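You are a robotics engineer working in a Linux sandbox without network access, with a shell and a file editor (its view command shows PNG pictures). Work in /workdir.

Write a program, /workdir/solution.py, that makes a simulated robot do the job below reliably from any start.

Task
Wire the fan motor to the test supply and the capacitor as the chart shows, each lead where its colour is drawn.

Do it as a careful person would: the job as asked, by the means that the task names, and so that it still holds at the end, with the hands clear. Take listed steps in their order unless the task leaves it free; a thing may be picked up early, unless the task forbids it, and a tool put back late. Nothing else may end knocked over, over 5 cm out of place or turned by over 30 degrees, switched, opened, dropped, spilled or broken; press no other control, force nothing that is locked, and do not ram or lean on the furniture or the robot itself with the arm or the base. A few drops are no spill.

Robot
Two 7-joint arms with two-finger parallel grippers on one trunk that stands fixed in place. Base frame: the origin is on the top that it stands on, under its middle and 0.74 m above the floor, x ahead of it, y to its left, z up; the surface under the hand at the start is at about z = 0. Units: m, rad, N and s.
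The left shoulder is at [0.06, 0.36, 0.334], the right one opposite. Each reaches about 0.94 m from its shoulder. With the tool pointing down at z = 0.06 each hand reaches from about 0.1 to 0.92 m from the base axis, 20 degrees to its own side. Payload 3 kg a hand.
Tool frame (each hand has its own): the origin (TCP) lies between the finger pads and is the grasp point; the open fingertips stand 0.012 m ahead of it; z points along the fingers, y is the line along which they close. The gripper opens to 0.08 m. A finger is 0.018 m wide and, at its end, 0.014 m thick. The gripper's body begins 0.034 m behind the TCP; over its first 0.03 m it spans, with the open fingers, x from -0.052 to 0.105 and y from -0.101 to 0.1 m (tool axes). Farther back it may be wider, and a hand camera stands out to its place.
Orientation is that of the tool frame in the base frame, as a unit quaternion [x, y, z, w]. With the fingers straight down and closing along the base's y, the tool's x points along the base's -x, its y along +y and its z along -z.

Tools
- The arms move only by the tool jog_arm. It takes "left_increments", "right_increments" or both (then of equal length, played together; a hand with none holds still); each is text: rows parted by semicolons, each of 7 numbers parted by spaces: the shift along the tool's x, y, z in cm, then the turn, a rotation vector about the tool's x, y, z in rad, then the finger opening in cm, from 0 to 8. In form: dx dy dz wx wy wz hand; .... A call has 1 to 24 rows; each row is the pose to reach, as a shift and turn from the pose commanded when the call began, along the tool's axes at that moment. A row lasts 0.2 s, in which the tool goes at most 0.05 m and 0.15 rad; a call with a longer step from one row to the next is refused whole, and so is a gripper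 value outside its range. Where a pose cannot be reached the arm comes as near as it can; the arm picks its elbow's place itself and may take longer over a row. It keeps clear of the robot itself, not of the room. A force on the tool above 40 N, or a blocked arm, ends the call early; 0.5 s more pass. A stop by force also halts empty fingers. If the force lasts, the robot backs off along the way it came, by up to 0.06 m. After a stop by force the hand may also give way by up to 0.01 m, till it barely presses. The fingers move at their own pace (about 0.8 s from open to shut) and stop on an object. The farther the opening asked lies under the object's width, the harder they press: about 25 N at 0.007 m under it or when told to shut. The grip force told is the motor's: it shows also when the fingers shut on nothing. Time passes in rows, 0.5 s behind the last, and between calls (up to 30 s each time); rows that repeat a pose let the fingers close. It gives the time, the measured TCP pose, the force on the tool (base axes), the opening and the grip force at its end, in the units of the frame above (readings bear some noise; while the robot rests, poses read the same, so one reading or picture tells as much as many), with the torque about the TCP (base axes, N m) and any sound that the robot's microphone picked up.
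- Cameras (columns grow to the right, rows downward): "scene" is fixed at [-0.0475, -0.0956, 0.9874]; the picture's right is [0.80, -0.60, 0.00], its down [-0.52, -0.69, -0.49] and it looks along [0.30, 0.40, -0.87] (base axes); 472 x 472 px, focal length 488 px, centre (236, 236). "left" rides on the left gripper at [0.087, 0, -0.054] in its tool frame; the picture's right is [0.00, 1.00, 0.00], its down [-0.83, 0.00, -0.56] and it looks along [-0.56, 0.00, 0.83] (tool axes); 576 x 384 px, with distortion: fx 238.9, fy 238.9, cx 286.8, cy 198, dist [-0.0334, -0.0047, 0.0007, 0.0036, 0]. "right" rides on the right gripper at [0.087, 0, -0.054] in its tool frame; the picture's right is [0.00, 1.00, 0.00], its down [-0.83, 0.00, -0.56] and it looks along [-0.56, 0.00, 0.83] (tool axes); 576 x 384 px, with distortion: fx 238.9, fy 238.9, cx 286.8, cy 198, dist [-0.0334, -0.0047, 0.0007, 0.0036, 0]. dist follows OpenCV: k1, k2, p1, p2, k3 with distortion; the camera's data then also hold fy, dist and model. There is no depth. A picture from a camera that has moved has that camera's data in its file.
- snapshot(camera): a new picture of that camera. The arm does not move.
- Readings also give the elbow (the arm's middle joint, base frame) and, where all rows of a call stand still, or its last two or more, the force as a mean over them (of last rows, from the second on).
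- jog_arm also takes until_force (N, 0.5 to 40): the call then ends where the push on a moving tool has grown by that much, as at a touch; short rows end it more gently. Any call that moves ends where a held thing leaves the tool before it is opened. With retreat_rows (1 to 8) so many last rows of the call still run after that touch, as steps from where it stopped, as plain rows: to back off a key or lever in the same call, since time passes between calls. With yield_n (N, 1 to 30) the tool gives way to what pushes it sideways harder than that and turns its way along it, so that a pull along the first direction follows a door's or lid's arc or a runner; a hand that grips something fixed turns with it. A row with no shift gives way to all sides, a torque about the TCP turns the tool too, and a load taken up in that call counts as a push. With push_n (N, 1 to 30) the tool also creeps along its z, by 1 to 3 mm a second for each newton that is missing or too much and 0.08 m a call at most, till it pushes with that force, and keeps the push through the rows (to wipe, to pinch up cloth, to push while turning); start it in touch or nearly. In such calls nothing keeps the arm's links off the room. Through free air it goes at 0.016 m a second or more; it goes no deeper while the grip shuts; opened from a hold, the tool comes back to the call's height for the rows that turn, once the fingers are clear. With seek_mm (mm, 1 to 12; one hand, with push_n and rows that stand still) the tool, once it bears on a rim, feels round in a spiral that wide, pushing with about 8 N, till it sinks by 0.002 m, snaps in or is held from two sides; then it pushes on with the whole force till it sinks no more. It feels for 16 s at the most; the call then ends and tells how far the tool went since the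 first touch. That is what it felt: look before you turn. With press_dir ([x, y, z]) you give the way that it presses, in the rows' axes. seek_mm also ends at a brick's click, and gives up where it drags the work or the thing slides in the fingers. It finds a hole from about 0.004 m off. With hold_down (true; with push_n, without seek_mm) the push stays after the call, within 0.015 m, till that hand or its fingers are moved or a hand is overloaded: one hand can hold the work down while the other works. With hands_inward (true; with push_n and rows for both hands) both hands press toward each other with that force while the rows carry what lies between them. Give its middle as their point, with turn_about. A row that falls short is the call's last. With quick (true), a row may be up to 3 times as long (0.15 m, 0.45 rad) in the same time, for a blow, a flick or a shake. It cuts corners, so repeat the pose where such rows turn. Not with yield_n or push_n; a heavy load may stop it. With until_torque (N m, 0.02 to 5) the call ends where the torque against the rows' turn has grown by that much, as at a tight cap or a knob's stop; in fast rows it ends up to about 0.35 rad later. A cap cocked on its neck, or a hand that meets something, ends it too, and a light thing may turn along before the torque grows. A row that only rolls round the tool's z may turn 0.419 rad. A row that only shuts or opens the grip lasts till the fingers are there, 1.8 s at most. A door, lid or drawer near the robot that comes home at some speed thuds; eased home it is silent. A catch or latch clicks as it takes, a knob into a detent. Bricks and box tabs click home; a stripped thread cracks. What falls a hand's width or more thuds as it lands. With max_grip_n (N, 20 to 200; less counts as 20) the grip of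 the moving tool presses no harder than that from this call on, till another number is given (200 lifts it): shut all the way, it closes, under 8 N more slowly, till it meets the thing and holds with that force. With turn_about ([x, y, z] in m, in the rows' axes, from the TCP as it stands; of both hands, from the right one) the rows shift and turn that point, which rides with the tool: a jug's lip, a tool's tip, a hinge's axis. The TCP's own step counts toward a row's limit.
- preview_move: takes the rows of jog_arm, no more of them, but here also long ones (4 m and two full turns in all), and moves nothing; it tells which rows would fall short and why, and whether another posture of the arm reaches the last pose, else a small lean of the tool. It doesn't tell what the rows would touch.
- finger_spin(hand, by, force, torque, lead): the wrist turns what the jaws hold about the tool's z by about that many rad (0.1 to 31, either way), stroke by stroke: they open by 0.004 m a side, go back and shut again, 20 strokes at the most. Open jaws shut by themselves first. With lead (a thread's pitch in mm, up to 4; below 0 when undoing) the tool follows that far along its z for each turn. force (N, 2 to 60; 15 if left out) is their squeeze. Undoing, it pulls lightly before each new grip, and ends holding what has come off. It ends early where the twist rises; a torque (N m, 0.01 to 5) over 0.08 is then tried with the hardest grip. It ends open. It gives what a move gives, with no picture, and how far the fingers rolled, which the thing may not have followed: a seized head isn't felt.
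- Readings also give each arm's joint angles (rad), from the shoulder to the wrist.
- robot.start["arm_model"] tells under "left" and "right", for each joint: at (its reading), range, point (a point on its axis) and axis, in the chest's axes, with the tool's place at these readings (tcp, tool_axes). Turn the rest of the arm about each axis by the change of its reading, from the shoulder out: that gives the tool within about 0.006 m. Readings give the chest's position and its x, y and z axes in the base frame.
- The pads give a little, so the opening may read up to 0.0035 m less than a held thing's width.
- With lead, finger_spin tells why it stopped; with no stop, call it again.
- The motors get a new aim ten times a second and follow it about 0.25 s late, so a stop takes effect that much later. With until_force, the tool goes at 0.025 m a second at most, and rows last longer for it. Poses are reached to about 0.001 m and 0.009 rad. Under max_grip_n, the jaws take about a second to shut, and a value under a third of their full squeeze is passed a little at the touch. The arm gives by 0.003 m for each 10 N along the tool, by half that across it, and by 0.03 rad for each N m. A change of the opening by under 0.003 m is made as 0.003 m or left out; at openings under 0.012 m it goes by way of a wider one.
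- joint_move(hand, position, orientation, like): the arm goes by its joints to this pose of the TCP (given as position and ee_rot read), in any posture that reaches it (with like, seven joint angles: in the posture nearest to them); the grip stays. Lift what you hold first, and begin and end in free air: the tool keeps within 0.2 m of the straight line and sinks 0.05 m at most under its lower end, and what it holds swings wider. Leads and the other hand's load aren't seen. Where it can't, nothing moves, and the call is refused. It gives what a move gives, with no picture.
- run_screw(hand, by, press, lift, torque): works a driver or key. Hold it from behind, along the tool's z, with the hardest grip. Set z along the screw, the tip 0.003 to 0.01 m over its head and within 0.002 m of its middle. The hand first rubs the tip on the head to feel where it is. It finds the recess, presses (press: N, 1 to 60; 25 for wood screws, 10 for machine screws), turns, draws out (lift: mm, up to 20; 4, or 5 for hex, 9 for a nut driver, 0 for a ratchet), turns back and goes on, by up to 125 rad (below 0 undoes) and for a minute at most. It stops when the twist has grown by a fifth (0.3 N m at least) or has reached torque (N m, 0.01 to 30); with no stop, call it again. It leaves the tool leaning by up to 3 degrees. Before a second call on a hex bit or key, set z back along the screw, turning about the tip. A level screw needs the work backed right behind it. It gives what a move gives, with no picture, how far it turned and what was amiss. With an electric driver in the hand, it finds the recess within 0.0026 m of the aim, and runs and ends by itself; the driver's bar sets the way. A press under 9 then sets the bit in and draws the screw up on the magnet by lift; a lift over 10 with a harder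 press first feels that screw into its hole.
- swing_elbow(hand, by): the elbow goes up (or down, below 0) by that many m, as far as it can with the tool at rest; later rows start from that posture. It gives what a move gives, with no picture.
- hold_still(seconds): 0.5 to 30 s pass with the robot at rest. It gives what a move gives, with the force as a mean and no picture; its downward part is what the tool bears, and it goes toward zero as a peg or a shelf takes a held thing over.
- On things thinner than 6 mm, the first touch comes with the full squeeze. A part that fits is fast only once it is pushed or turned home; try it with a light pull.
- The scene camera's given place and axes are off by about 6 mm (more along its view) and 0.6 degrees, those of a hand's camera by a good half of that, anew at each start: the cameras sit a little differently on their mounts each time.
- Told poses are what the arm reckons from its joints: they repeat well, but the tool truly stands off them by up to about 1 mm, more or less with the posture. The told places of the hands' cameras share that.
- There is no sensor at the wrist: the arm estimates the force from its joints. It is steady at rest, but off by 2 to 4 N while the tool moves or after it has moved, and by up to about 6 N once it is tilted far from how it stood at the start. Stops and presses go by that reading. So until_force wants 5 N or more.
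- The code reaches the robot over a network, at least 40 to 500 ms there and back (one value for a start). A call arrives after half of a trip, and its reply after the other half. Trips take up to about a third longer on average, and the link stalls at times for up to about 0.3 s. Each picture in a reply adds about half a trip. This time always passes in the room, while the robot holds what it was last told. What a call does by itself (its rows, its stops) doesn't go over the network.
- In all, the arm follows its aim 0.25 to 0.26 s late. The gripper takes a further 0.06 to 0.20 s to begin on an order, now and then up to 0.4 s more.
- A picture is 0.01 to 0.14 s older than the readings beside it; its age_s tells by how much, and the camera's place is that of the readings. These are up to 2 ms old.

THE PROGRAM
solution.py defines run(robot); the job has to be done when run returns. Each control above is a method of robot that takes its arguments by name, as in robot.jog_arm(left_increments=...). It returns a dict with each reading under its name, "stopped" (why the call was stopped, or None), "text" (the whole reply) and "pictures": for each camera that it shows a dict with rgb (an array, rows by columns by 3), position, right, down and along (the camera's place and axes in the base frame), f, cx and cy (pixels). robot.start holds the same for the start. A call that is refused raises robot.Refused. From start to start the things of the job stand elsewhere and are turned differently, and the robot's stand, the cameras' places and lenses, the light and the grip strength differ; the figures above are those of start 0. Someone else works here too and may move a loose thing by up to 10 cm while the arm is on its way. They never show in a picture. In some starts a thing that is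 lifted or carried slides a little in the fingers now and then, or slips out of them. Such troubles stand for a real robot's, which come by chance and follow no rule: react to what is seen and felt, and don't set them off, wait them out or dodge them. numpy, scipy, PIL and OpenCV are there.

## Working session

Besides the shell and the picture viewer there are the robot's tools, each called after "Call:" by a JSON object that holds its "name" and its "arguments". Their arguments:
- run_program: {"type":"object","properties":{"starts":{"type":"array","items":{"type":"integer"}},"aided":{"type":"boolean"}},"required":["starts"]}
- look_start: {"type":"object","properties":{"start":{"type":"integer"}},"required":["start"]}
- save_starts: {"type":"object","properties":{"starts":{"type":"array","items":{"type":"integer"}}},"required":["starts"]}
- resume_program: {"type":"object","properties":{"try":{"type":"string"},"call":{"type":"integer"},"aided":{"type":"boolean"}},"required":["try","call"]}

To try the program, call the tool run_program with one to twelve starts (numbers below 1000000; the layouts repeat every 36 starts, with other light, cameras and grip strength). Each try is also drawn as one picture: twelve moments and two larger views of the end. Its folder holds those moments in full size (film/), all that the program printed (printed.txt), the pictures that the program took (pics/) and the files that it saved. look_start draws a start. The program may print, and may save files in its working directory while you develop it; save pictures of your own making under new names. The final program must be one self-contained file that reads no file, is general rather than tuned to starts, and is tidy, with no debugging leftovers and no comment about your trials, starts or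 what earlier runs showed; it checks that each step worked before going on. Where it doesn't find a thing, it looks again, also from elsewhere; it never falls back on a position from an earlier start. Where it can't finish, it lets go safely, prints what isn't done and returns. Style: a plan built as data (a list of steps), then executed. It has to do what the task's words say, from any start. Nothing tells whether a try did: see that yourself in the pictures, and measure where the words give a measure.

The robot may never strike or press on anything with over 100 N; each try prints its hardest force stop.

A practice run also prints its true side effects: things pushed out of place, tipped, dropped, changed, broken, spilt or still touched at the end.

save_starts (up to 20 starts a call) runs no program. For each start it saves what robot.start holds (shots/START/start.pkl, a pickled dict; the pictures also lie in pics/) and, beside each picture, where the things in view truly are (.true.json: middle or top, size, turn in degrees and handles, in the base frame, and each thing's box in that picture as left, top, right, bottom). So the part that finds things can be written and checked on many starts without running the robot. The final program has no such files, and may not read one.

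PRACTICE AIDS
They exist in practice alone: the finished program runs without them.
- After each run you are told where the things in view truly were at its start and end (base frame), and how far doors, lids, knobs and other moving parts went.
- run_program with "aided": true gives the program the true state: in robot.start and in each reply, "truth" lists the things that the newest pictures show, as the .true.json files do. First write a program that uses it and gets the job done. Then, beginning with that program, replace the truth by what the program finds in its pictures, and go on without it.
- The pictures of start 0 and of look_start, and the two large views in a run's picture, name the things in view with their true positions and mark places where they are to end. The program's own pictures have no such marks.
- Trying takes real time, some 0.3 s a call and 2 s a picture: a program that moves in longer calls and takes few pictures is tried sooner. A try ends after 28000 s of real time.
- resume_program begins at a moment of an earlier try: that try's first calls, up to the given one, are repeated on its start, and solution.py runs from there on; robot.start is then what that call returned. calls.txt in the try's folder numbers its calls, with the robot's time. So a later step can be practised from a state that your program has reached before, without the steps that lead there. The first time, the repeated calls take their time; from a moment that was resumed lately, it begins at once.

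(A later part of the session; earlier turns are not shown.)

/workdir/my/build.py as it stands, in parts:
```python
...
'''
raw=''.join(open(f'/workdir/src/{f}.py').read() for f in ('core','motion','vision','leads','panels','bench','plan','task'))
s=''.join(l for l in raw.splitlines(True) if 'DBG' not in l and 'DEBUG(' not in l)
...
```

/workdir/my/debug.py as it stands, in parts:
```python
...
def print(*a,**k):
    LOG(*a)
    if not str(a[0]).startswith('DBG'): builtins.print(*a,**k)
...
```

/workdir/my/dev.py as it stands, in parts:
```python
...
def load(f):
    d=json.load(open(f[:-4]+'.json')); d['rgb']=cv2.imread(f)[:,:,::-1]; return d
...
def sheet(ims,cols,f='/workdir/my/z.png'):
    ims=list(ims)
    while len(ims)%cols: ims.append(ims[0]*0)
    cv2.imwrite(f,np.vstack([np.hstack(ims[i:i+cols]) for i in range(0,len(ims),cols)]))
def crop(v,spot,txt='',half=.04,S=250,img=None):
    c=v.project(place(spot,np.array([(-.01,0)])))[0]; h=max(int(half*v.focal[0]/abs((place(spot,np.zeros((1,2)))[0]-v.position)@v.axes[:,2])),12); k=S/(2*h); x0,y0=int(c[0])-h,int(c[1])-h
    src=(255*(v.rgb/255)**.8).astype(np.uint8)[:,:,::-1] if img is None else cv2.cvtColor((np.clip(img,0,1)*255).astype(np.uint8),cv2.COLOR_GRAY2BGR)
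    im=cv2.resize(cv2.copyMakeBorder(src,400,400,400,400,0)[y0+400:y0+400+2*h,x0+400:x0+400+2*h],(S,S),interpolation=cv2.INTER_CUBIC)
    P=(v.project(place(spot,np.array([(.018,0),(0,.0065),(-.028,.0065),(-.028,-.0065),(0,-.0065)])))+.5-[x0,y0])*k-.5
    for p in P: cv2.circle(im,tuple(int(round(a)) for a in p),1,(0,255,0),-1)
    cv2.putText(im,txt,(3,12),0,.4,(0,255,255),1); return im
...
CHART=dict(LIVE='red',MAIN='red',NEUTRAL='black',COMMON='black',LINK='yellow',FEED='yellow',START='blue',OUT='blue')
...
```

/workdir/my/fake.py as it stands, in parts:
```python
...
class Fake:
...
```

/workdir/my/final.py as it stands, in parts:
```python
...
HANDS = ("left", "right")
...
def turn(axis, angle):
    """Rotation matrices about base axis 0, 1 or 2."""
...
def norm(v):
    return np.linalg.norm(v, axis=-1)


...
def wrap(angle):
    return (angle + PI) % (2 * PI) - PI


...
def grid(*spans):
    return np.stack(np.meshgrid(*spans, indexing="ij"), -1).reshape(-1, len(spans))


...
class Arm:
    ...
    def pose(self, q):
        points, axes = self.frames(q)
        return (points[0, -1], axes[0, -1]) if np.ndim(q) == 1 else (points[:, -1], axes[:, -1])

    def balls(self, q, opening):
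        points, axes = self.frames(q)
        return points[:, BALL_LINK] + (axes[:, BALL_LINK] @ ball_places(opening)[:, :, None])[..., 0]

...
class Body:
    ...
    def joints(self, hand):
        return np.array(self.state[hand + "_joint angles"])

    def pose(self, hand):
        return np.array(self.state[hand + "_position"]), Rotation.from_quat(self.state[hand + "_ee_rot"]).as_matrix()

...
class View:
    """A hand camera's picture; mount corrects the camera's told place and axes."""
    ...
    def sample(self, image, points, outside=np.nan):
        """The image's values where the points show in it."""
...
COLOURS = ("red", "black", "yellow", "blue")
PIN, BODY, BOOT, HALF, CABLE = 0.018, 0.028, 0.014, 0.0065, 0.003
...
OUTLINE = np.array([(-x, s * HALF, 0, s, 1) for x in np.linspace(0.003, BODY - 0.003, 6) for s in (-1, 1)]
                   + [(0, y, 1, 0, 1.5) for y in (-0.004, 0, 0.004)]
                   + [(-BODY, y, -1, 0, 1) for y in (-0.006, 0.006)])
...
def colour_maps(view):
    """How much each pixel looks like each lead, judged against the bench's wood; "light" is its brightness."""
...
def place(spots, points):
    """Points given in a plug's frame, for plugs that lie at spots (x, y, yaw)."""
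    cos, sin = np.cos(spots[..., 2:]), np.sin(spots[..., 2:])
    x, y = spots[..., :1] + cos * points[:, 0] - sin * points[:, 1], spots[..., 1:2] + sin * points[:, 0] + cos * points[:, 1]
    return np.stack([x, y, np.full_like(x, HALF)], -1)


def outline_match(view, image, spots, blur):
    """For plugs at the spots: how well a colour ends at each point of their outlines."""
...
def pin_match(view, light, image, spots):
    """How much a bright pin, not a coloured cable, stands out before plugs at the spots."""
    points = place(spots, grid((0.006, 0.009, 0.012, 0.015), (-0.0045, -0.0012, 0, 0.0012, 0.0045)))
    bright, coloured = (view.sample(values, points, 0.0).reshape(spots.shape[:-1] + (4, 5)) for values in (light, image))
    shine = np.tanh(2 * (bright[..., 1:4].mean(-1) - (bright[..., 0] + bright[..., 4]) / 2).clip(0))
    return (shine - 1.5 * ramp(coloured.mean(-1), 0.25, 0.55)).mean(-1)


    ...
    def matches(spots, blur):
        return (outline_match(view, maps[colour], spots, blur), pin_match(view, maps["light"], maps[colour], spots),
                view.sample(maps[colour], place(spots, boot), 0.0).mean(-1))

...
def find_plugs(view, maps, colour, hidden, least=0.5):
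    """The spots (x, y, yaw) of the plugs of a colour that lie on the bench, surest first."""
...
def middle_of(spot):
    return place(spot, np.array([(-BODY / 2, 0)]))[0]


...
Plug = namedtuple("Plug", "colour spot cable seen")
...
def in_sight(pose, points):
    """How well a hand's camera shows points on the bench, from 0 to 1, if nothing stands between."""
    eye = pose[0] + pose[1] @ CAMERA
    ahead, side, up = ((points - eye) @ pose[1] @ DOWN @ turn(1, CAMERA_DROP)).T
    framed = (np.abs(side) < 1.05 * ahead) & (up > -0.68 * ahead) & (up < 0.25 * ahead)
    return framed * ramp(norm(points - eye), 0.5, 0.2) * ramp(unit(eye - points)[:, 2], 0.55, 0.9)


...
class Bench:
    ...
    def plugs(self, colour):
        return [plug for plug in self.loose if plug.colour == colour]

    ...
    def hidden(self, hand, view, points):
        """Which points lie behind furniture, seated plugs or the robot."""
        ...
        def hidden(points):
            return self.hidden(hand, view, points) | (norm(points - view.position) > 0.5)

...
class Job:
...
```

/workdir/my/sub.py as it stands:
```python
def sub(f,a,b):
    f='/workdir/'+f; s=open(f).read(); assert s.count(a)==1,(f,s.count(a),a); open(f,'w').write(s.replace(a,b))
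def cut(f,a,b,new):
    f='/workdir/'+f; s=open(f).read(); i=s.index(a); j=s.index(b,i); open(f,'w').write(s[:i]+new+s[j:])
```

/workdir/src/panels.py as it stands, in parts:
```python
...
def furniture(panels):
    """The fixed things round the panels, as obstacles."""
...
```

View /workdir/my/z.png

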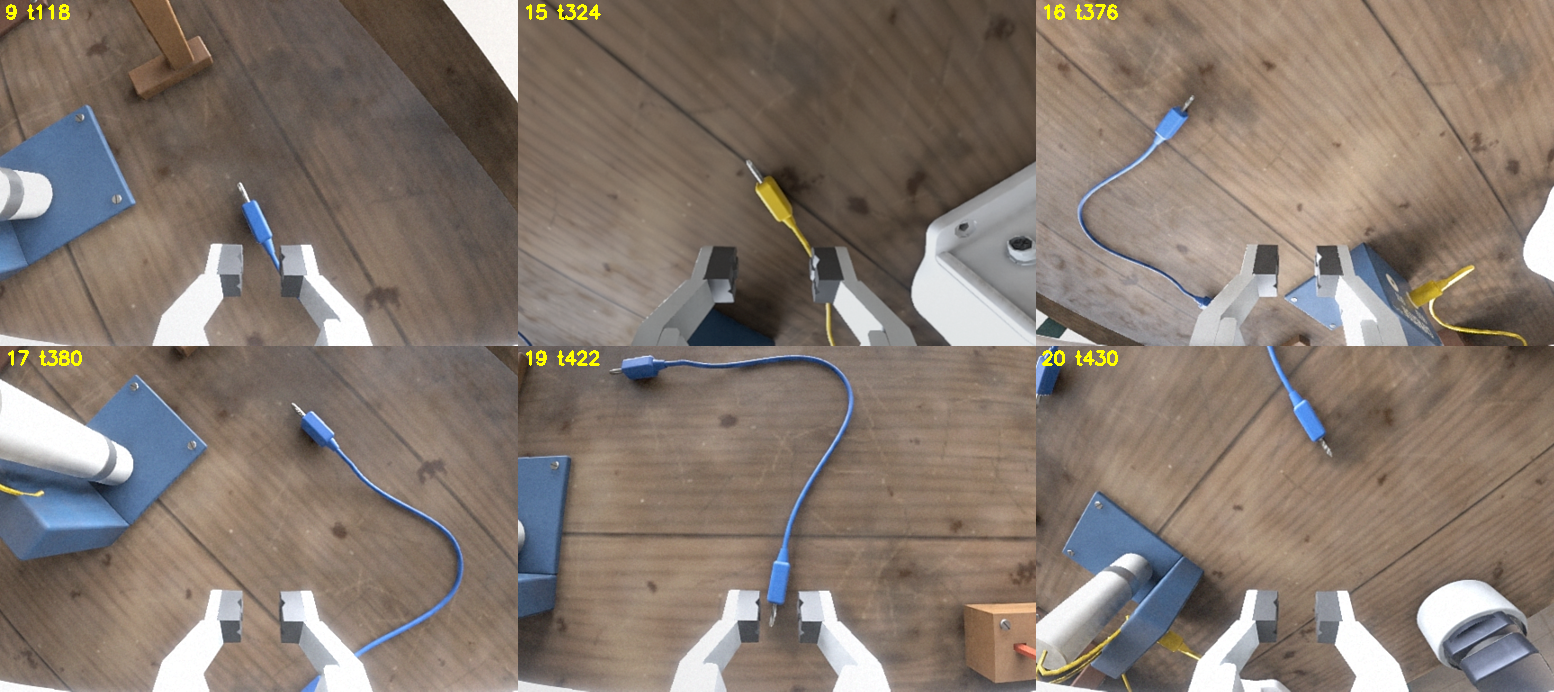

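```bash
cd /workdir && cat src/leads.py; sed -n 1,50p src/panels.py
```

```text
# ---------------------------------------------------------------- leads

COLOURS = ("red", "black", "yellow", "blue")
PIN, BODY, BOOT, HALF, CABLE = 0.018, 0.028, 0.014, 0.0065, 0.003
BENCH = np.array([[-0.1, -0.16], [0.62, 1.0]])

# The outline of a plug's body, pin along x: points (x, y), their outward normals and their weights.
OUTLINE = np.array([(-x, s * HALF, 0, s, 1) for x in np.linspace(0.003, BODY - 0.003, 6) for s in (-1, 1)]
                   + [(0, y, 1, 0, 1.5) for y in (-0.004, 0, 0.004)]
                   + [(-BODY, y, -1, 0, 1) for y in (-0.006, 0.006)])


def ramp(value, low, high):
    return np.clip((value - low) / (high - low), 0, 1)


def on_bench(points):
    return ((points[..., :2] > BENCH[0]) & (points[..., :2] < BENCH[1])).all(-1)


def tints(view):
    """Log brightness, redness and blueness of each pixel."""
    rgb = cv2.GaussianBlur(view.rgb, (0, 0), 0.6) + 4
    return np.log(np.stack([rgb.sum(-1), rgb[..., 0] / rgb[..., 1], rgb[..., 2] / rgb[..., 1]], -1))


def colour_maps(view):
    """How much each pixel looks like each lead, judged against the bench's wood; "light" is its brightness."""
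    tint = tints(view)
    pixels = np.stack(np.meshgrid(np.arange(0, tint.shape[1], 6), np.arange(0, tint.shape[0], 6)), -1)
    sparse = tint[::6, ::6]
    wood = (on_bench(view.on_plane(pixels, np.zeros(3), EZ)) & (view.rays(pixels)[..., 2] < -0.3)
            & (np.abs(sparse[..., 1] - sparse[..., 2] - 0.55) < 0.3))
    light, red, blue = np.moveaxis(tint - np.median(sparse[wood] if wood.any() else sparse[0], 0), -1, 0)
    cold = blue - red
    maps = {"red": ramp(red + np.minimum(blue, 0), 0.2, 0.7),
            "yellow": ramp((-blue - np.maximum(red, 0)) + 0.8 * ramp(light, 0.3, 0.7) * ramp(-blue - red, -0.05, 0.15), 0.25, 0.9),
            "blue": ramp(cold, 0.6, 1.2),
            "black": ramp(cold, 0.08, 0.36) * ramp(cold, 0.95, 0.7) * ramp(light, 0.6, 0.2),
            "light": light}
    return {name: image.astype(np.float32) for name, image in maps.items()}


def place(spots, points):
    """Points given in a plug's frame, for plugs that lie at spots (x, y, yaw)."""
    cos, sin = np.cos(spots[..., 2:]), np.sin(spots[..., 2:])
    x, y = spots[..., :1] + cos * points[:, 0] - sin * points[:, 1], spots[..., 1:2] + sin * points[:, 0] + cos * points[:, 1]
    return np.stack([x, y, np.full_like(x, HALF)], -1)


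def outline_match(view, image, spots, blur):
    """For plugs at the spots: how well a colour ends at each point of their outlines."""
    edge = place(spots, OUTLINE)
    normal = place(spots, OUTLINE[:, :2] + OUTLINE[:, 2:4]) - edge
    edge[..., 2] -= HALF * np.sign(np.einsum("...i,...i", normal, view.position - edge))
    return sum(view.sample(image, edge - normal * d, 0.0) - view.sample(image, edge + normal * d, 1.0)
               for d in (blur, 2 * blur)) / 2


def pin_match(view, light, image, spots):
    """How much a bright pin, not a coloured cable, stands out before plugs at the spots."""
    points = place(spots, grid((0.006, 0.009, 0.012, 0.015), (-0.0045, -0.0012, 0, 0.0012, 0.0045)))
    bright, coloured = (view.sample(values, points, 0.0).reshape(spots.shape[:-1] + (4, 5)) for values in (light, image))
    shine = np.tanh(2 * (bright[..., 1:4].mean(-1) - (bright[..., 0] + bright[..., 4]) / 2).clip(0))
    return (shine - 1.5 * ramp(coloured.mean(-1), 0.25, 0.55)).mean(-1)


def fit_plug(view, maps, colour, middle, yaws=np.arange(48) * PI / 24, reach=0.002):
    """The spot of the plug whose body lies about the middle, and how sure that is."""
    blur = max(0.001, 0.9 * norm(view.position - np.r_[middle, 0]) / view.focal[0])
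    boot = np.array([(-BODY - 0.004, 0), (-BODY - 0.008, 0), (-BODY - 0.012, 0)])

    def matches(spots, blur):
        return (outline_match(view, maps[colour], spots, blur), pin_match(view, maps["light"], maps[colour], spots),
                view.sample(maps[colour], place(spots, boot), 0.0).mean(-1))

    def best(spots, blur):
        outline, pin, tail = matches(spots, blur)
        return spots[(np.average(outline, 1, OUTLINE[:, 4]) + 0.3 * pin + 0.3 * tail).argmax()]

    x, y, yaw = grid(np.arange(-0.009, 0.01, 0.003) + BODY / 2, np.arange(-reach, reach + 0.001, 0.002), yaws).T
    spot = best(np.c_[middle + x[:, None] * np.c_[np.cos(yaw), np.sin(yaw)] + y[:, None] * np.c_[-np.sin(yaw), np.cos(yaw)], yaw],
                max(blur, 0.0015))
    for size in (1, 0.5, 0.5, 0.25, 0.12):
        spot = best(spot + grid(*[np.arange(-2, 3)] * 3) * [0.0012, 0.0012, 0.06] * size, blur)
    outline, pin, tail = matches(spot, blur)
    sides = min(outline[OUTLINE[:, 3] == side].mean() for side in (-1, 1))
    slant = (view.position - middle_of(spot)) @ heading(spot[2]) / (view.position[2] - HALF)
    spot = spot + heading(spot[2]) * (0.0012 + 0.003 * np.clip(slant, -1, 0.7))  # the shaded end face shows little colour
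    return spot, 0.5 * sides + 0.25 * (outline[OUTLINE[:, 2] == 1].mean() + pin + tail) - 0.1


def find_plugs(view, maps, colour, hidden, least=0.5):
    """The spots (x, y, yaw) of the plugs of a colour that lie on the bench, surest first."""
    x, y = np.meshgrid(np.arange(*BENCH[:, 0], 0.002), np.arange(*BENCH[:, 1], 0.002), indexing="ij")
    points = np.stack([x, y, np.full_like(x, HALF)], -1)
    image = (view.sample(maps[colour], points, 0.0) * (unit(view.position - points)[..., 2] > 0.58)).astype(np.float32)
    thick = cv2.GaussianBlur(image, (0, 0), 2) - 0.7 * cv2.GaussianBlur(image, (0, 0), 7)
    peaks = np.argwhere((thick == ndimage.maximum_filter(thick, 9)) & (thick > 0.15))
    peaks = sorted(peaks[~hidden(points[peaks[:, 0], peaks[:, 1]])], key=lambda peak: -thick[tuple(peak)])
    plugs = []
    for spot, sure in sorted((fit_plug(view, maps, colour, points[i, j, :2]) for i, j in peaks[:12]), key=lambda fit: -fit[1]):
        if sure > least and all(norm(middle_of(spot) - middle_of(known)) > 0.012 for known, _ in plugs):
            plugs.append((spot, sure))
    return plugs


def middle_of(spot):
    return place(spot, np.array([(-BODY / 2, 0)]))[0]


def cable_match(view, image, spots):
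    """How well a cable shows at the spots (x, y, yaw), running along their yaw."""
    points = place(spots, grid((-0.004, 0, 0.004), (-0.006, 0, 0.006))) - (HALF - CABLE) * EZ
    values = view.sample(image, points, 0.0).reshape(spots.shape[:-1] + (3, 3))
    return (values[..., 1] - (values[..., 0] + values[..., 2]) / 2).mean(-1)


def trace_cable(view, image, spot):
    """Spots a centimetre apart along the cable that leaves a plug's boot, as far as it shows; they point to the plug."""
    trails = np.r_[place(spot, np.array([(-BODY - BOOT, 0)]))[0, :2], spot[2]][None, None]
    scores, bends = np.zeros((1, 1)), np.linspace(-0.45, 0.45, 13)
    for _ in range(28):
        last = np.repeat(trails[:, -1], len(bends), 0)
        bend = np.tile(bends, len(trails))
        way = last[:, 2] + bend / 2
        steps = last + np.c_[-0.01 * np.cos(way), -0.01 * np.sin(way), bend]
        total = np.repeat(scores[:, -1], len(bends)) + cable_match(view, image, steps) - 0.09 - 0.6 * bend ** 2
        order = np.argsort(-total)
        kept = order[np.sort(np.unique(np.round(steps[order] / [0.0012, 0.0012, 0.1]), axis=0, return_index=True)[1])[:60]]
        trails = np.concatenate([trails[kept // len(bends)], steps[kept, None]], 1)
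        scores = np.c_[scores[kept // len(bends)], total[kept]]
    best, end = np.unravel_index(scores.argmax(), scores.shape)
    return trails[best, 1:end + 1]


def fit_cable(view, image, spot):
    """The spot on a cable that is nearest to the given one, and how sure that is."""
    side, bend = grid(np.arange(-0.02, 0.021, 0.001), np.arange(-0.5, 0.51, 0.05)).T
    spots = spot + np.c_[-side * np.sin(spot[2]), side * np.cos(spot[2]), bend]
    along = np.c_[np.cos(spots[:, 2]), np.sin(spots[:, 2]), 0 * side]
    match = np.mean([cable_match(view, image, spots + along * step) for step in (-0.012, 0, 0.012)], 0)
    best = (match - 8 * np.abs(side) - 0.1 * np.abs(bend)).argmax()
    return spots[best], 1.5 * match[best]


# ---------------------------------------------------------------- the three panels

# The sockets from left to right, as the chart draws them too: name, panel and offset from the panel's middle.
SUPPLY, MOTOR, CAPACITOR = range(3)
SOCKETS = (("LIVE", SUPPLY, 0.02), ("NEUTRAL", SUPPLY, -0.02),
           ("COMMON", MOTOR, 0.06), ("MAIN", MOTOR, 0.02), ("LINK", MOTOR, -0.02), ("START", MOTOR, -0.06),
           ("FEED", CAPACITOR, 0.02), ("OUT", CAPACITOR, -0.02))
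NAMES = [name for name, _, _ in SOCKETS]
PANEL, ALONG = (np.array([socket[k] for socket in SOCKETS]) for k in (1, 2))
PANEL_OF = {name: panel for name, panel, _ in SOCKETS}
PANEL_GAPS = np.array([0.155, 0.0, -0.265])
PAD_CORNER = np.array([0.009, 0.0087, -0.0058])


def socket_places(panels):
    """The mouths of the sockets, from the (x, y) of the panels' faces."""
    return np.c_[panels[PANEL, 0], panels[PANEL, 1] + ALONG, np.full(len(PANEL), SOCKET_HEIGHT)]


def match_panels(rings):
    """Rough places of the panels that explain most rings, and how many sockets were seen."""
    pattern = socket_places(np.c_[np.zeros(3), PANEL_GAPS])[:, :2]
    shifts = (rings[:, None, :2] - pattern).reshape(-1, 2)
    near = norm(shifts[:, None, None] + pattern[:, None] - rings[:, :2]) < 0.015
    best = (near.any(2).sum(1) + 0.01 * near.sum((1, 2))).argmax()
    sockets, seen = np.nonzero(near[best])
    return (rings[seen, :2] - pattern[sockets]).mean(0) + np.c_[np.zeros(3), PANEL_GAPS], len(set(sockets))


def sight_sockets(view, panels):
    """The sockets whose rings show clearly near their expected places, as (number, pixel)."""
    sightings = []
    for number, mouth in enumerate(socket_places(panels)):
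        if unit(mouth - view.position)[0] > 0.3 and norm(mouth - view.position) < 0.45:
            ring = fit_ring(view, mouth, reach=0.004)
            ring = ring and fit_ring(view, ring[0])
            if ring and ring[2] > 0.75 and abs(ring[1] / RING - 1) < 0.15:
                sightings.append((number, view.project(ring[0])))
    return sightings


def sight_pads(view, position, axes, opening):
    """The corners where the dark pads meet the white fingers, as (point, pixel)."""
    image, sightings = whiteness(view), []
    for side in (-1, 1):
        corner = (PAD_CORNER + EY * opening / 2) * [1, side, 1]
        edges = np.r_[np.linspace(0.002, 0.015, 8)[:, None] * EZ, np.linspace(0.002, 0.012, 8)[:, None] * -EX]
        spot, across = corner, EY * side * 0.0007
```

```bash
cd /workdir && cat > my/t60.py <<'E'
# t60.py run snap colour : what find_plugs sees in a snapshot
exec(open('/workdir/my/dev.py').read())
def restore(run,n):
    s=pickle.load(open(glob.glob(f'/workdir/runs/{run}')[0]+f'/snap{int(n):02d}.pkl','rb'))
    j=Job(Fake(0)); b=j.bench; b.panels=s['panels']; j.body.furniture=furniture(b.panels); b.chart=CHART; j.body.state=s['state']; j.body.resting={h:j.body.arms[h].balls(j.body.joints(h),.08)[0] for h in HANDS}
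    b.seated=s['seated']; b.mounts=s['mounts']; b.taken=s['taken']; b.loose=[Plug(*p) for p in s['loose']]
    return j,s,View(s['pic'],s['mounts'][s['hand']])
if __name__=='__main__':
  for n in sys.argv[3:]:
    j,s,v=restore(sys.argv[1],n); c=sys.argv[2]; m=colour_maps(v)
    print(n,'eye',v.position.round(2),'known',[p.spot.round(2) for p in j.bench.plugs(c)])
    for spot,sure in find_plugs(v,m,c,lambda p:np.zeros(len(p),bool),.2)[:4]:
        P=middle_of(spot)[None]; print('   ',spot.round(3),round(sure,2),'hidden',j.bench.hidden(s['hand'],v,P),'sight',in_sight(j.body.pose(s['hand']),P).round(2))
E
OMP_NUM_THREADS=1 python my/t60.py 049_start52 blue 16 17 18 19 20 21 22 23 24; sed -n 75,116p src/panels.py
```

```text
16 eye [ 0.2 -0.   0.2] known [array([ 0.29, -0.06,  3.15])]
    [ 0.286 -0.059  3.089] 0.75 hidden [False] sight [0.8]
    [0.3   0.271 1.2  ] 0.27 hidden [ True] sight [0.]
    [0.266 0.177 4.312] 0.24 hidden [ True] sight [0.]
    [0.334 0.172 3.71 ] 0.22 hidden [ True] sight [0.]
17 eye [0.38 0.09 0.2 ] known [array([ 0.29, -0.06,  3.09])]
    [0.478 0.131 1.549] 0.52 hidden [False] sight [0.9]
    [0.253 0.253 2.263] 0.36 hidden [ True] sight [0.34]
    [0.232 0.286 2.524] 0.28 hidden [ True] sight [0.]
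    [0.299 0.174 4.682] 0.27 hidden [False] sight [0.73]
18 eye [ 0.33 -0.07  0.18] known [array([ 0.29, -0.06,  3.09])]
    [ 0.286 -0.059  3.142] 1.08 hidden [False] sight [0.]
    [0.481 0.028 1.754] 0.35 hidden [False] sight [0.33]
    [ 0.49  -0.01   1.694] 0.32 hidden [False] sight [0.37]
    [0.472 0.057 1.724] 0.28 hidden [False] sight [0.28]
19 eye [ 0.31 -0.01  0.18] known [array([ 0.29, -0.06,  3.14]), array([ 0.27, -0.02,  3.14])]
    [ 0.274 -0.012  2.981] 1.07 hidden [False] sight [0.]
    [0.479 0.13  1.646] 0.41 hidden [False] sight [0.]
    [ 0.481 -0.051  4.634] 0.28 hidden [False] sight [0.]
    [0.389 0.186 0.037] 0.23 hidden [False] sight [0.]
20 eye [0.29 0.   0.2 ] known [array([ 0.27, -0.01,  2.98])]
    [ 0.274 -0.011  2.988] 1.09 hidden [False] sight [1.]
    [0.297 0.262 1.41 ] 0.36 hidden [ True] sight [0.]
    [0.466 0.127 1.934] 0.33 hidden [False] sight [0.]
    [0.343 0.256 3.197] 0.29 hidden [False] sight [0.06]
21 eye [0.29 0.09 0.3 ] known [array([ 0.27, -0.01,  2.99])]
    [ 0.273 -0.012  2.973] 0.77 hidden [False] sight [0.63]
    [0.295 0.25  1.664] 0.35 hidden [ True] sight [0.]
    [0.471 0.13  1.724] 0.35 hidden [False] sight [0.]
    [0.296 0.175 4.728] 0.23 hidden [False] sight [0.63]
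22 eye [ 0.2  -0.    0.13] known [array([ 0.27, -0.01,  2.97])]
    [ 0.273 -0.011  2.91 ] 0.51 hidden [False] sight [0.73]
23 eye [0.22 0.01 0.13] known [array([0.3 , 0.01, 3.14])]
    [0.294 0.018 2.663] 0.41 hidden [False] sight [0.74]
    [ 0.362 -0.019  5.767] 0.38 hidden [False] sight [0.35]
24 eye [0.2  0.09 0.2 ] known []
    [0.295 0.016 2.674] 0.52 hidden [False] sight [0.69]
    [0.286 0.237 1.747] 0.4 hidden [ True] sight [0.52]
    [0.339 0.229 0.445] 0.31 hidden [ True] sight [0.39]
    [0.326 0.213 0.445] 0.3 hidden [ True] sight [0.51]
    values = least_squares(misses, np.r_[np.zeros(12), panels.ravel()], loss="soft_l1", x_scale=0.003).x
    return values[12:].reshape(3, 2), dict(zip(HANDS, values[:12].reshape(2, 6)))


def easel_frame(panels):
    """The middle of the chart's lower edge, and its axes: x up the sheet, y to the left."""
    return np.r_[panels[MOTOR] + [0.151, -0.05], 0.14], turn(1, -np.radians(68))


def furniture(panels):
    """The fixed things round the panels, as obstacles."""
    supply, motor, capacitor = np.c_[panels, np.zeros(3)]
    return [Box((0, -0.055, 0), (0.078, 0.055, 0.126), supply), Box((0, -0.055, 0), (0.14, 0.055, 0.004), supply),
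            Box((0, -0.085, 0), (0.028, 0.085, 0.086), motor), Box((0, -0.085, 0), (0.14, 0.085, 0.004), motor),
            Box((0.04, -0.025, 0.04), (0.13, 0.064, 0.13), motor, round_about=1),
            Box((0.05, -0.025, 0), (0.12, 0.064, 0.06), motor), Box((0.08, -0.08, 0.08), (0.09, 0, 0.09), motor),
            Box((0, -0.049, 0), (0.028, 0.049, 0.086), capacitor), Box((0, -0.049, 0), (0.14, 0.049, 0.004), capacitor),
            Box((0.029, -0.024, 0), (0.077, 0.024, 0.135), capacitor, round_about=2),
            Box((0, -0.22, -0.02), (0.3, 0.22, 0), *easel_frame(panels)),
            Box((0.18, -0.225, 0), (0.33, -0.195, 0.15), motor), Box((0.18, 0.115, 0), (0.33, 0.145, 0.15), motor),
            Box((-2, 0.53, 0), (2, 1, 2), motor), Box((-0.09, -1.3, 0), (0.6, -0.62, 0.15), motor),
            Box((0.14, -1.3, 0), (0.6, -0.59, 0.27), motor)]


def read_chart(view, panels):
    """The colour that the chart draws at each socket, or None if its row of dots is not all seen."""
    origin, axes = easel_frame(panels)
    up, left = np.meshgrid(np.arange(0.01, 0.28, 0.001), np.arange(0.21, -0.21, -0.001), indexing="ij")
    tint = view.sample(tints(view), origin + np.stack([up, left, 0 * up], -1) @ axes.T)
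    light, red, blue = np.moveaxis(np.nan_to_num(tint - np.nanmedian(tint, (0, 1))), -1, 0)
    inks = {"red": red > 0.55, "yellow": (blue < -0.55) & (red < 0.45), "blue": blue - red > 0.6,
            "black": (light < -0.65) & (np.abs(red) < 0.25) & (np.abs(blue) < 0.25)}
    dots = []
    for colour, ink in inks.items():
        depth = ndimage.distance_transform_edt(ink)
        labels, count = ndimage.label(depth > 4.5)
        dots += [(*ndimage.center_of_mass(labels == i), colour) for i in range(1, count + 1) if depth[labels == i].max() < 11]
    for level, _, _ in dots:
        row = [colour for height, _, colour in sorted(dots, key=lambda dot: dot[1]) if abs(height - level) < 7]
        if sorted(row) == sorted(COLOURS * 2):
            return dict(zip(NAMES, row))
    return None
```

```bash
cd /workdir && cat > my/t61.py <<'E'
exec(open('/workdir/my/t60.py').read().split("if __name__")[0])
ims=[]
for n,sp in ((9,(.476,.131,1.5)),(17,(.478,.131,1.549)),(19,(.479,.13,1.646)),(22,(.273,-.011,2.91)),(23,(.294,.018,2.663)),(24,(.295,.016,2.674))):
    j,s,v=restore('049_start52',n); m=colour_maps(v); ims+=[crop(v,np.array(sp),str(n)),crop(v,np.array(sp),img=m['blue'])]
sheet(ims[::2]+ims[1::2],6)
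E
OMP_NUM_THREADS=1 python my/t61.py
```

```text
(no output)
```

View /workdir/my/z.png

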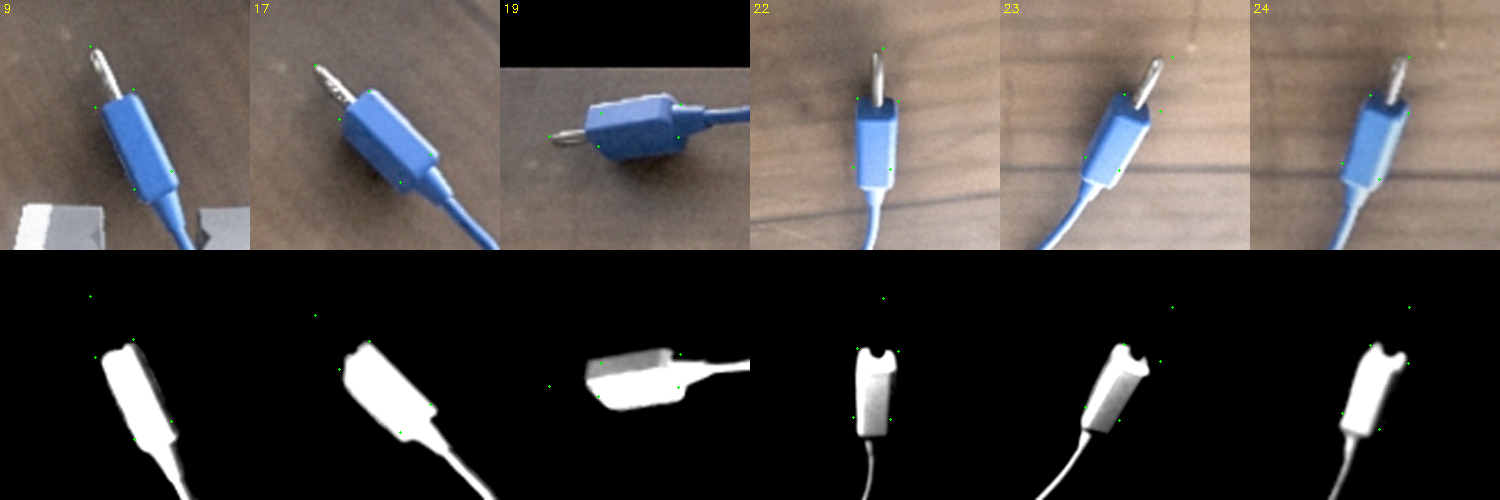

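```bash
cd /workdir && cat > my/t62.py <<'E'
# detection benchmark on aided snapshots
exec(open('/workdir/my/t60.py').read().split("if __name__")[0])
from multiprocessing import Pool
def one(f):
    run=f.split('/')[-2]; n=int(f.split('snap')[1][:-4]); j,s,v=restore(run,n); b=j.bench; hand=s['hand']
    if not s['truth']: return []
    m=colour_maps(v); out=[]
    hid=lambda P:b.hidden(hand,v,P)|(norm(P-v.position)>.5)
    for c in filter(b.due,COLOURS):
        T=[t for t in s['truth'] if t['name']==c+' plug' and t['centre'][2]<.02]
        F=find_plugs(v,m,c,hid,.3); used=set()
        for t in T:
            P=np.array(t['centre']); k=[i for i,(sp,su) in enumerate(F) if norm((middle_of(sp)-P)[:2])<.012]; used|=set(k)
            sight=(in_sight(j.body.pose(hand),P[None])*~hid(P[None]))[0]
            if k:
                sp,su=F[k[0]]; d=(place(sp,np.array([(-.012,0)]))[0]-P)@turn(2,sp[2]); e=np.degrees(wrap(2*(sp[2]-np.radians(t.get('yaw',0)+90)))/2)
                out.append((run,n,c,'T',sight,su,d[0]*1e3,d[1]*1e3,e,P[2],tuple(sp)))
            elif sight>.2: out.append((run,n,c,'T',sight,0,0,0,0,P[2],(P[0],P[1],0)))
        out+=[(run,n,c,'F',(in_sight(j.body.pose(hand),middle_of(sp)[None]))[0],su,0,0,0,0,tuple(sp)) for i,(sp,su) in enumerate(F) if i not in used]
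    return out
if __name__=='__main__':
    fs=sorted(glob.glob('/workdir/runs/04[34]_*/snap*.pkl')); 
    with Pool(2) as p: R=sum(p.map(one,fs,8),[])
    pickle.dump(R,open(f'/workdir/my/det_{sys.argv[1]}.pkl','wb'))
    for c in COLOURS:
        T=np.array([r[4:10] for r in R if r[2]==c and r[3]=='T' and r[4]>.2]); F=np.array([r[5] for r in R if r[2]==c and r[3]=='F']); g=T[:,1]>.6
        print(c,len(T),'sure pct',np.percentile(T[:,1],[1,3,10,50]).round(2),'<.6',(~g).sum(),'<.48',(T[:,1]<.48).sum(),'err mean',T[g,2:5].mean(0).round(2),'sd',T[g,2:5].std(0).round(2),'| F>.48',(F>.48).sum(),'>.6',(F>.6).sum(),'rolled',[round(x,2) for x in T[T[:,5]>.0078,1]])
E
ls runs/04[34]_*/snap*.pkl | wc -l; time OMP_NUM_THREADS=1 python my/t62.py a
```

```text
685
red 304 sure pct [0.51 0.63 0.77 0.96] <.6 8 <.48 2 err mean [-0.16  0.01  0.43] sd [1.23 0.94 1.78] | F>.48 10 >.6 1 rolled [np.float64(0.97), np.float64(0.98), np.float64(0.95), np.float64(0.0), np.float64(0.71), np.float64(0.78), np.float64(0.8), np.float64(1.05), np.float64(1.06), np.float64(0.95), np.float64(1.0), np.float64(0.95), np.float64(0.92), np.float64(1.0), np.float64(1.0), np.float64(0.56), np.float64(1.0), np.float64(0.92), np.float64(1.02), np.float64(0.7), np.float64(0.98), np.float64(0.93), np.float64(0.57), np.float64(1.02), np.float64(0.99), np.float64(1.01), np.float64(0.68)]
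black 175 sure pct [0.49 0.54 0.61 0.89] <.6 13 <.48 2 err mean [-0.14 -0.04  0.28] sd [1.04 0.82 2.77] | F>.48 11 >.6 0 rolled [np.float64(1.01), np.float64(0.9), np.float64(0.84), np.float64(1.08)]
yellow 202 sure pct [0.61 0.68 0.87 1.  ] <.6 2 <.48 0 err mean [0.47 0.01 1.06] sd [ 1.13  0.96 12.64] | F>.48 0 >.6 0 rolled [np.float64(0.68), np.float64(0.63), np.float64(1.03), np.float64(0.58), np.float64(0.61), np.float64(0.61), np.float64(0.78), np.float64(0.94), np.float64(0.61), np.float64(0.87), np.float64(1.0), np.float64(0.91), np.float64(0.93)]
blue 324 sure pct [0.48 0.49 0.58 0.93] <.6 36 <.48 1 err mean [ 0.11 -0.03 -0.34] sd [0.96 0.87 1.77] | F>.48 4 >.6 3 rolled [np.float64(1.0), np.float64(0.81), np.float64(0.98), np.float64(0.98), np.float64(0.91), np.float64(0.93), np.float64(0.96), np.float64(0.93), np.float64(0.89), np.float64(1.0), np.float64(1.02), np.float64(0.99), np.float64(0.9), np.float64(0.92), np.float64(1.02), np.float64(0.87), np.float64(0.96), np.float64(0.41), np.float64(0.67), np.float64(1.06), np.float64(0.73), np.float64(1.07), np.float64(0.87), np.float64(1.11), np.float64(0.57), np.float64(0.83), np.float64(1.06), np.float64(0.97), np.float64(1.05)]
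real	1m36.814s
user	2m54.956s
sys	0m15.576s
```

```bash
cd /workdir && cat > my/t63.py <<'E'
exec(open('/workdir/my/t60.py').read().split("if __name__")[0])
R=pickle.load(open(f'/workdir/my/det_{sys.argv[1]}.pkl','rb')); sel=[r for r in R if eval(sys.argv[2])]; print(len(sel))
sel=sel[::max(1,len(sel)//16)][:16]; A=[];B=[]
for r in sel:
    j,s,v=restore(r[0],r[1]); m=colour_maps(v); A.append(crop(v,np.array(r[10]),f'{r[0][1:3]}.{r[0][9:]}.{r[1]} {r[3]}{r[5]:.2f}',S=190)); B.append(crop(v,np.array(r[10]),r[2],img=m[r[2]],S=190))
while len(A)%8: A.append(A[0]*0); B.append(A[0]*0)
sheet(sum([A[i:i+8]+B[i:i+8] for i in range(0,len(A),8)],[]),8)
E
OMP_NUM_THREADS=1 python my/t63.py a "r[3]=='T' and r[4]>.2 and r[5]<.6"
```

```text
59
```

View /workdir/my/z.png

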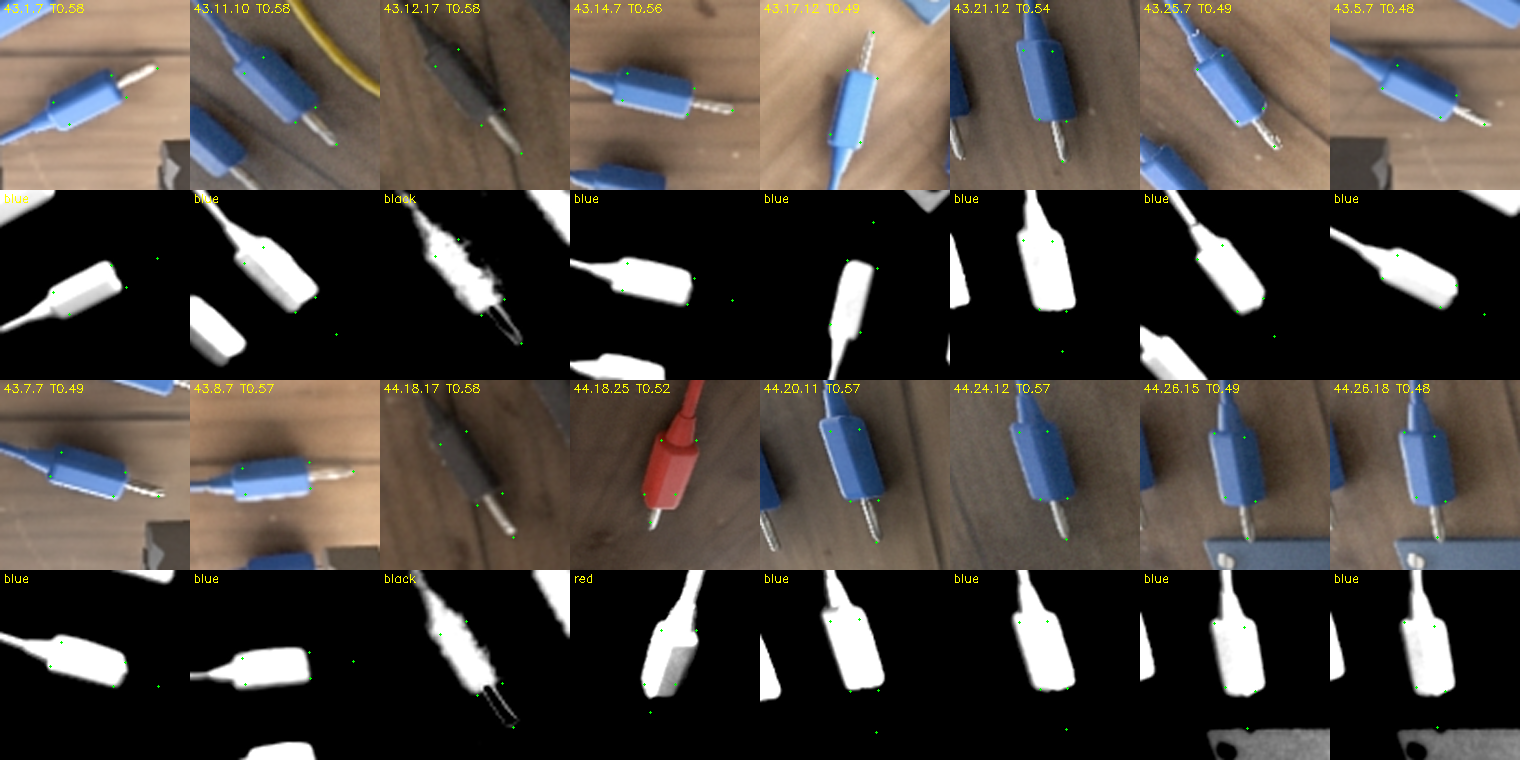

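```bash
cd /workdir && cat my/sub.py && cat > /tmp/e.py <<'E'
exec(open('/workdir/my/sub.py').read())
cut('leads','def outline_match','def pin_match','''def outline_match(view, image, shapes, blur):
    """For plugs of the shapes (x, y, yaw, by how much each side swells): how well a colour ends along their outlines."""
    edge = place(shapes[..., :3], OUTLINE)
    normal = place(shapes[..., :3], OUTLINE[:, :2] + OUTLINE[:, 2:4]) - edge
    edge += normal * (shapes[..., 3:] * np.abs(OUTLINE[:, 3]))[..., None]
    edge[..., 2] -= HALF * np.sign(np.einsum("...i,...i", normal, view.position - edge))
    return sum(view.sample(image, edge - normal * d, 0.0) - view.sample(image, edge + normal * d, 1.0)
               for d in (blur, 2 * blur)) / 2


''')
cut('leads','    def matches(spots, blur)','    sides = min(','''    def matches(shapes, blur):
        return (outline_match(view, maps[colour], shapes, blur), pin_match(view, maps["light"], maps[colour], shapes[..., :3]),
                view.sample(maps[colour], place(shapes[..., :3], boot), 0.0).mean(-1))

    def best(shapes, blur):
        shapes[:, 3] = shapes[:, 3].clip(-0.0005, 0.0025)  # blur, or a plug that lies on its edge, makes it look wider
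        outline, pin, tail = matches(shapes, blur)
        return shapes[(np.average(outline, 1, OUTLINE[:, 4]) + 0.3 * pin + 0.3 * tail).argmax()]

    x, y, yaw = grid(np.arange(-0.009, 0.01, 0.003) + BODY / 2, np.arange(-reach, reach + 0.001, 0.002), yaws).T
    fronts = middle + x[:, None] * np.c_[np.cos(yaw), np.sin(yaw)] + y[:, None] * np.c_[-np.sin(yaw), np.cos(yaw)]
    shape = best(np.c_[fronts, yaw, np.full_like(yaw, 0.0005)], max(blur, 0.0015))
    for size in (1, 0.5, 0.5, 0.25, 0.12):
        shape = best(shape + grid(*[np.arange(-2, 3)] * 3, (-1, 0, 1)) * [0.0012, 0.0012, 0.06, 0.001] * size, blur)
    spot, (outline, pin, tail) = shape[:3], matches(shape, blur)
''')
E
python /tmp/e.py; sed -i "s/\[round(x,2) for x in T\[T\[:,5\]>.0078,1\]\]/np.sort(T[T[:,5]>.0078,1])[:5].round(2)/; s/T\[g,2:5\].std(0).round(2)/np.percentile(np.abs(T[g,2:5]),[70,97],axis=0).T.round(1).tolist()/" my/t62.py; OMP_NUM_THREADS=1 python my/t62.py b; python - <<'E'
import pickle,numpy as np
R=pickle.load(open('/workdir/my/det_a.pkl','rb'))
for c in ('red','black','yellow','blue'):
    T=np.array([r[4:10] for r in R if r[2]==c and r[3]=='T' and r[4]>.2 and r[5]>.6]); print(c,np.percentile(np.abs(T[:,2:5]),[70,97],axis=0).T.round(1).tolist())
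E
```

```text
def sub(f,a,b):
    f='/workdir/'+f; s=open(f).read(); assert s.count(a)==1,(f,s.count(a),a); open(f,'w').write(s.replace(a,b))
def cut(f,a,b,new):
    f='/workdir/'+f; s=open(f).read(); i=s.index(a); j=s.index(b,i); open(f,'w').write(s[:i]+new+s[j:])
red 304 sure pct [0.51 0.63 0.77 0.96] <.6 8 <.48 2 err mean [-0.16  0.01  0.43] sd [[1.3, 2.6], [0.8, 2.2], [1.6, 3.9]] | F>.48 10 >.6 1 rolled [0.   0.56 0.57 0.68 0.7 ]
black 175 sure pct [0.49 0.54 0.61 0.89] <.6 13 <.48 2 err mean [-0.14 -0.04  0.28] sd [[1.0, 2.5], [0.8, 1.9], [1.5, 3.4]] | F>.48 11 >.6 0 rolled [0.84 0.9  1.01 1.08]
yellow 202 sure pct [0.61 0.68 0.87 1.  ] <.6 2 <.48 0 err mean [0.47 0.01 1.06] sd [[1.2, 2.6], [1.0, 2.0], [1.5, 3.0]] | F>.48 0 >.6 0 rolled [0.58 0.61 0.61 0.61 0.63]
blue 324 sure pct [0.48 0.49 0.58 0.93] <.6 36 <.48 1 err mean [ 0.11 -0.03 -0.34] sd [[1.0, 2.1], [0.9, 2.0], [2.0, 3.7]] | F>.48 4 >.6 3 rolled [0.41 0.57 0.67 0.73 0.81]
red [[1.3, 2.6], [0.8, 2.2], [1.6, 3.9]]
black [[1.0, 2.5], [0.8, 1.9], [1.5, 3.4]]
yellow [[1.2, 2.6], [1.0, 2.0], [1.5, 3.0]]
blue [[1.0, 2.1], [0.9, 2.0], [2.0, 3.7]]Traceback (most recent call last):
  File "/tmp/e.py", line 2, in <module>
    cut('leads','def outline_match','def pin_match','''def outline_match(view, image, shapes, blur):
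    ~~~^^^^^^^^^^^^^^^^^^^^^^^^^^^^^^^^^^^^^^^^^^^^^^^^^^^^^^^^^^^^^^^^^^^^^^^^^^^^^^^^^^^^^^^^^^^^^
        """For plugs of the shapes (x, y, yaw, by how much each side swells): how well a colour ends along their outlines."""
        ^^^^^^^^^^^^^^^^^^^^^^^^^^^^^^^^^^^^^^^^^^^^^^^^^^^^^^^^^^^^^^^^^^^^^^^^^^^^^^^^^^^^^^^^^^^^^^^^^^^^^^^^^^^^^^^^^^^^^
    ...<7 lines>...
    
    
    ''')
    ^^^^
  File "<string>", line 4, in cut
FileNotFoundError: [Errno 2] No such file or directory: '/workdir/leads'
```

```bash
cd /workdir && cat > my/sub.py <<'E'
def _p(f): return '/workdir/'+(f if '.' in f else f'src/{f}.py')
def sub(f,a,b):
    f=_p(f); s=open(f).read(); assert s.count(a)==1,(f,s.count(a),a); open(f,'w').write(s.replace(a,b))
def cut(f,a,b,new):
    f=_p(f); s=open(f).read(); i=s.index(a); j=s.index(b,i); open(f,'w').write(s[:i]+new+s[j:])
E
python /tmp/e.py; OMP_NUM_THREADS=1 python my/t62.py b; OMP_NUM_THREADS=1 python my/t63.py b "(r[3]=='T' and r[4]>.2 and r[5]<.56) or (r[3]=='F' and r[5]>.6)"
```

```text
red 304 sure pct [0.58 0.73 0.89 0.99] <.6 5 <.48 1 err mean [-0.18 -0.04  0.45] sd [[1.3, 2.6], [0.8, 2.1], [1.4, 3.5]] | F>.48 11 >.6 2 rolled [0.   0.56 0.57 0.69 0.73]
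black 175 sure pct [0.55 0.59 0.69 0.94] <.6 6 <.48 0 err mean [-0.15 -0.08  0.21] sd [[1.0, 2.6], [0.8, 2.1], [1.5, 3.2]] | F>.48 25 >.6 0 rolled [0.85 0.91 1.02 1.08]
yellow 202 sure pct [0.77 0.87 0.94 1.04] <.6 1 <.48 0 err mean [0.47 0.03 0.17] sd [[1.2, 2.6], [0.9, 2.1], [1.4, 3.4]] | F>.48 0 >.6 0 rolled [0.77 0.95 0.97 1.   1.  ]
blue 324 sure pct [0.51 0.59 0.79 1.01] <.6 13 <.48 1 err mean [ 0.14  0.02 -0.43] sd [[1.0, 2.1], [0.8, 2.2], [1.8, 3.5]] | F>.48 5 >.6 4 rolled [0.41 0.76 0.77 0.84 0.87]
19
```

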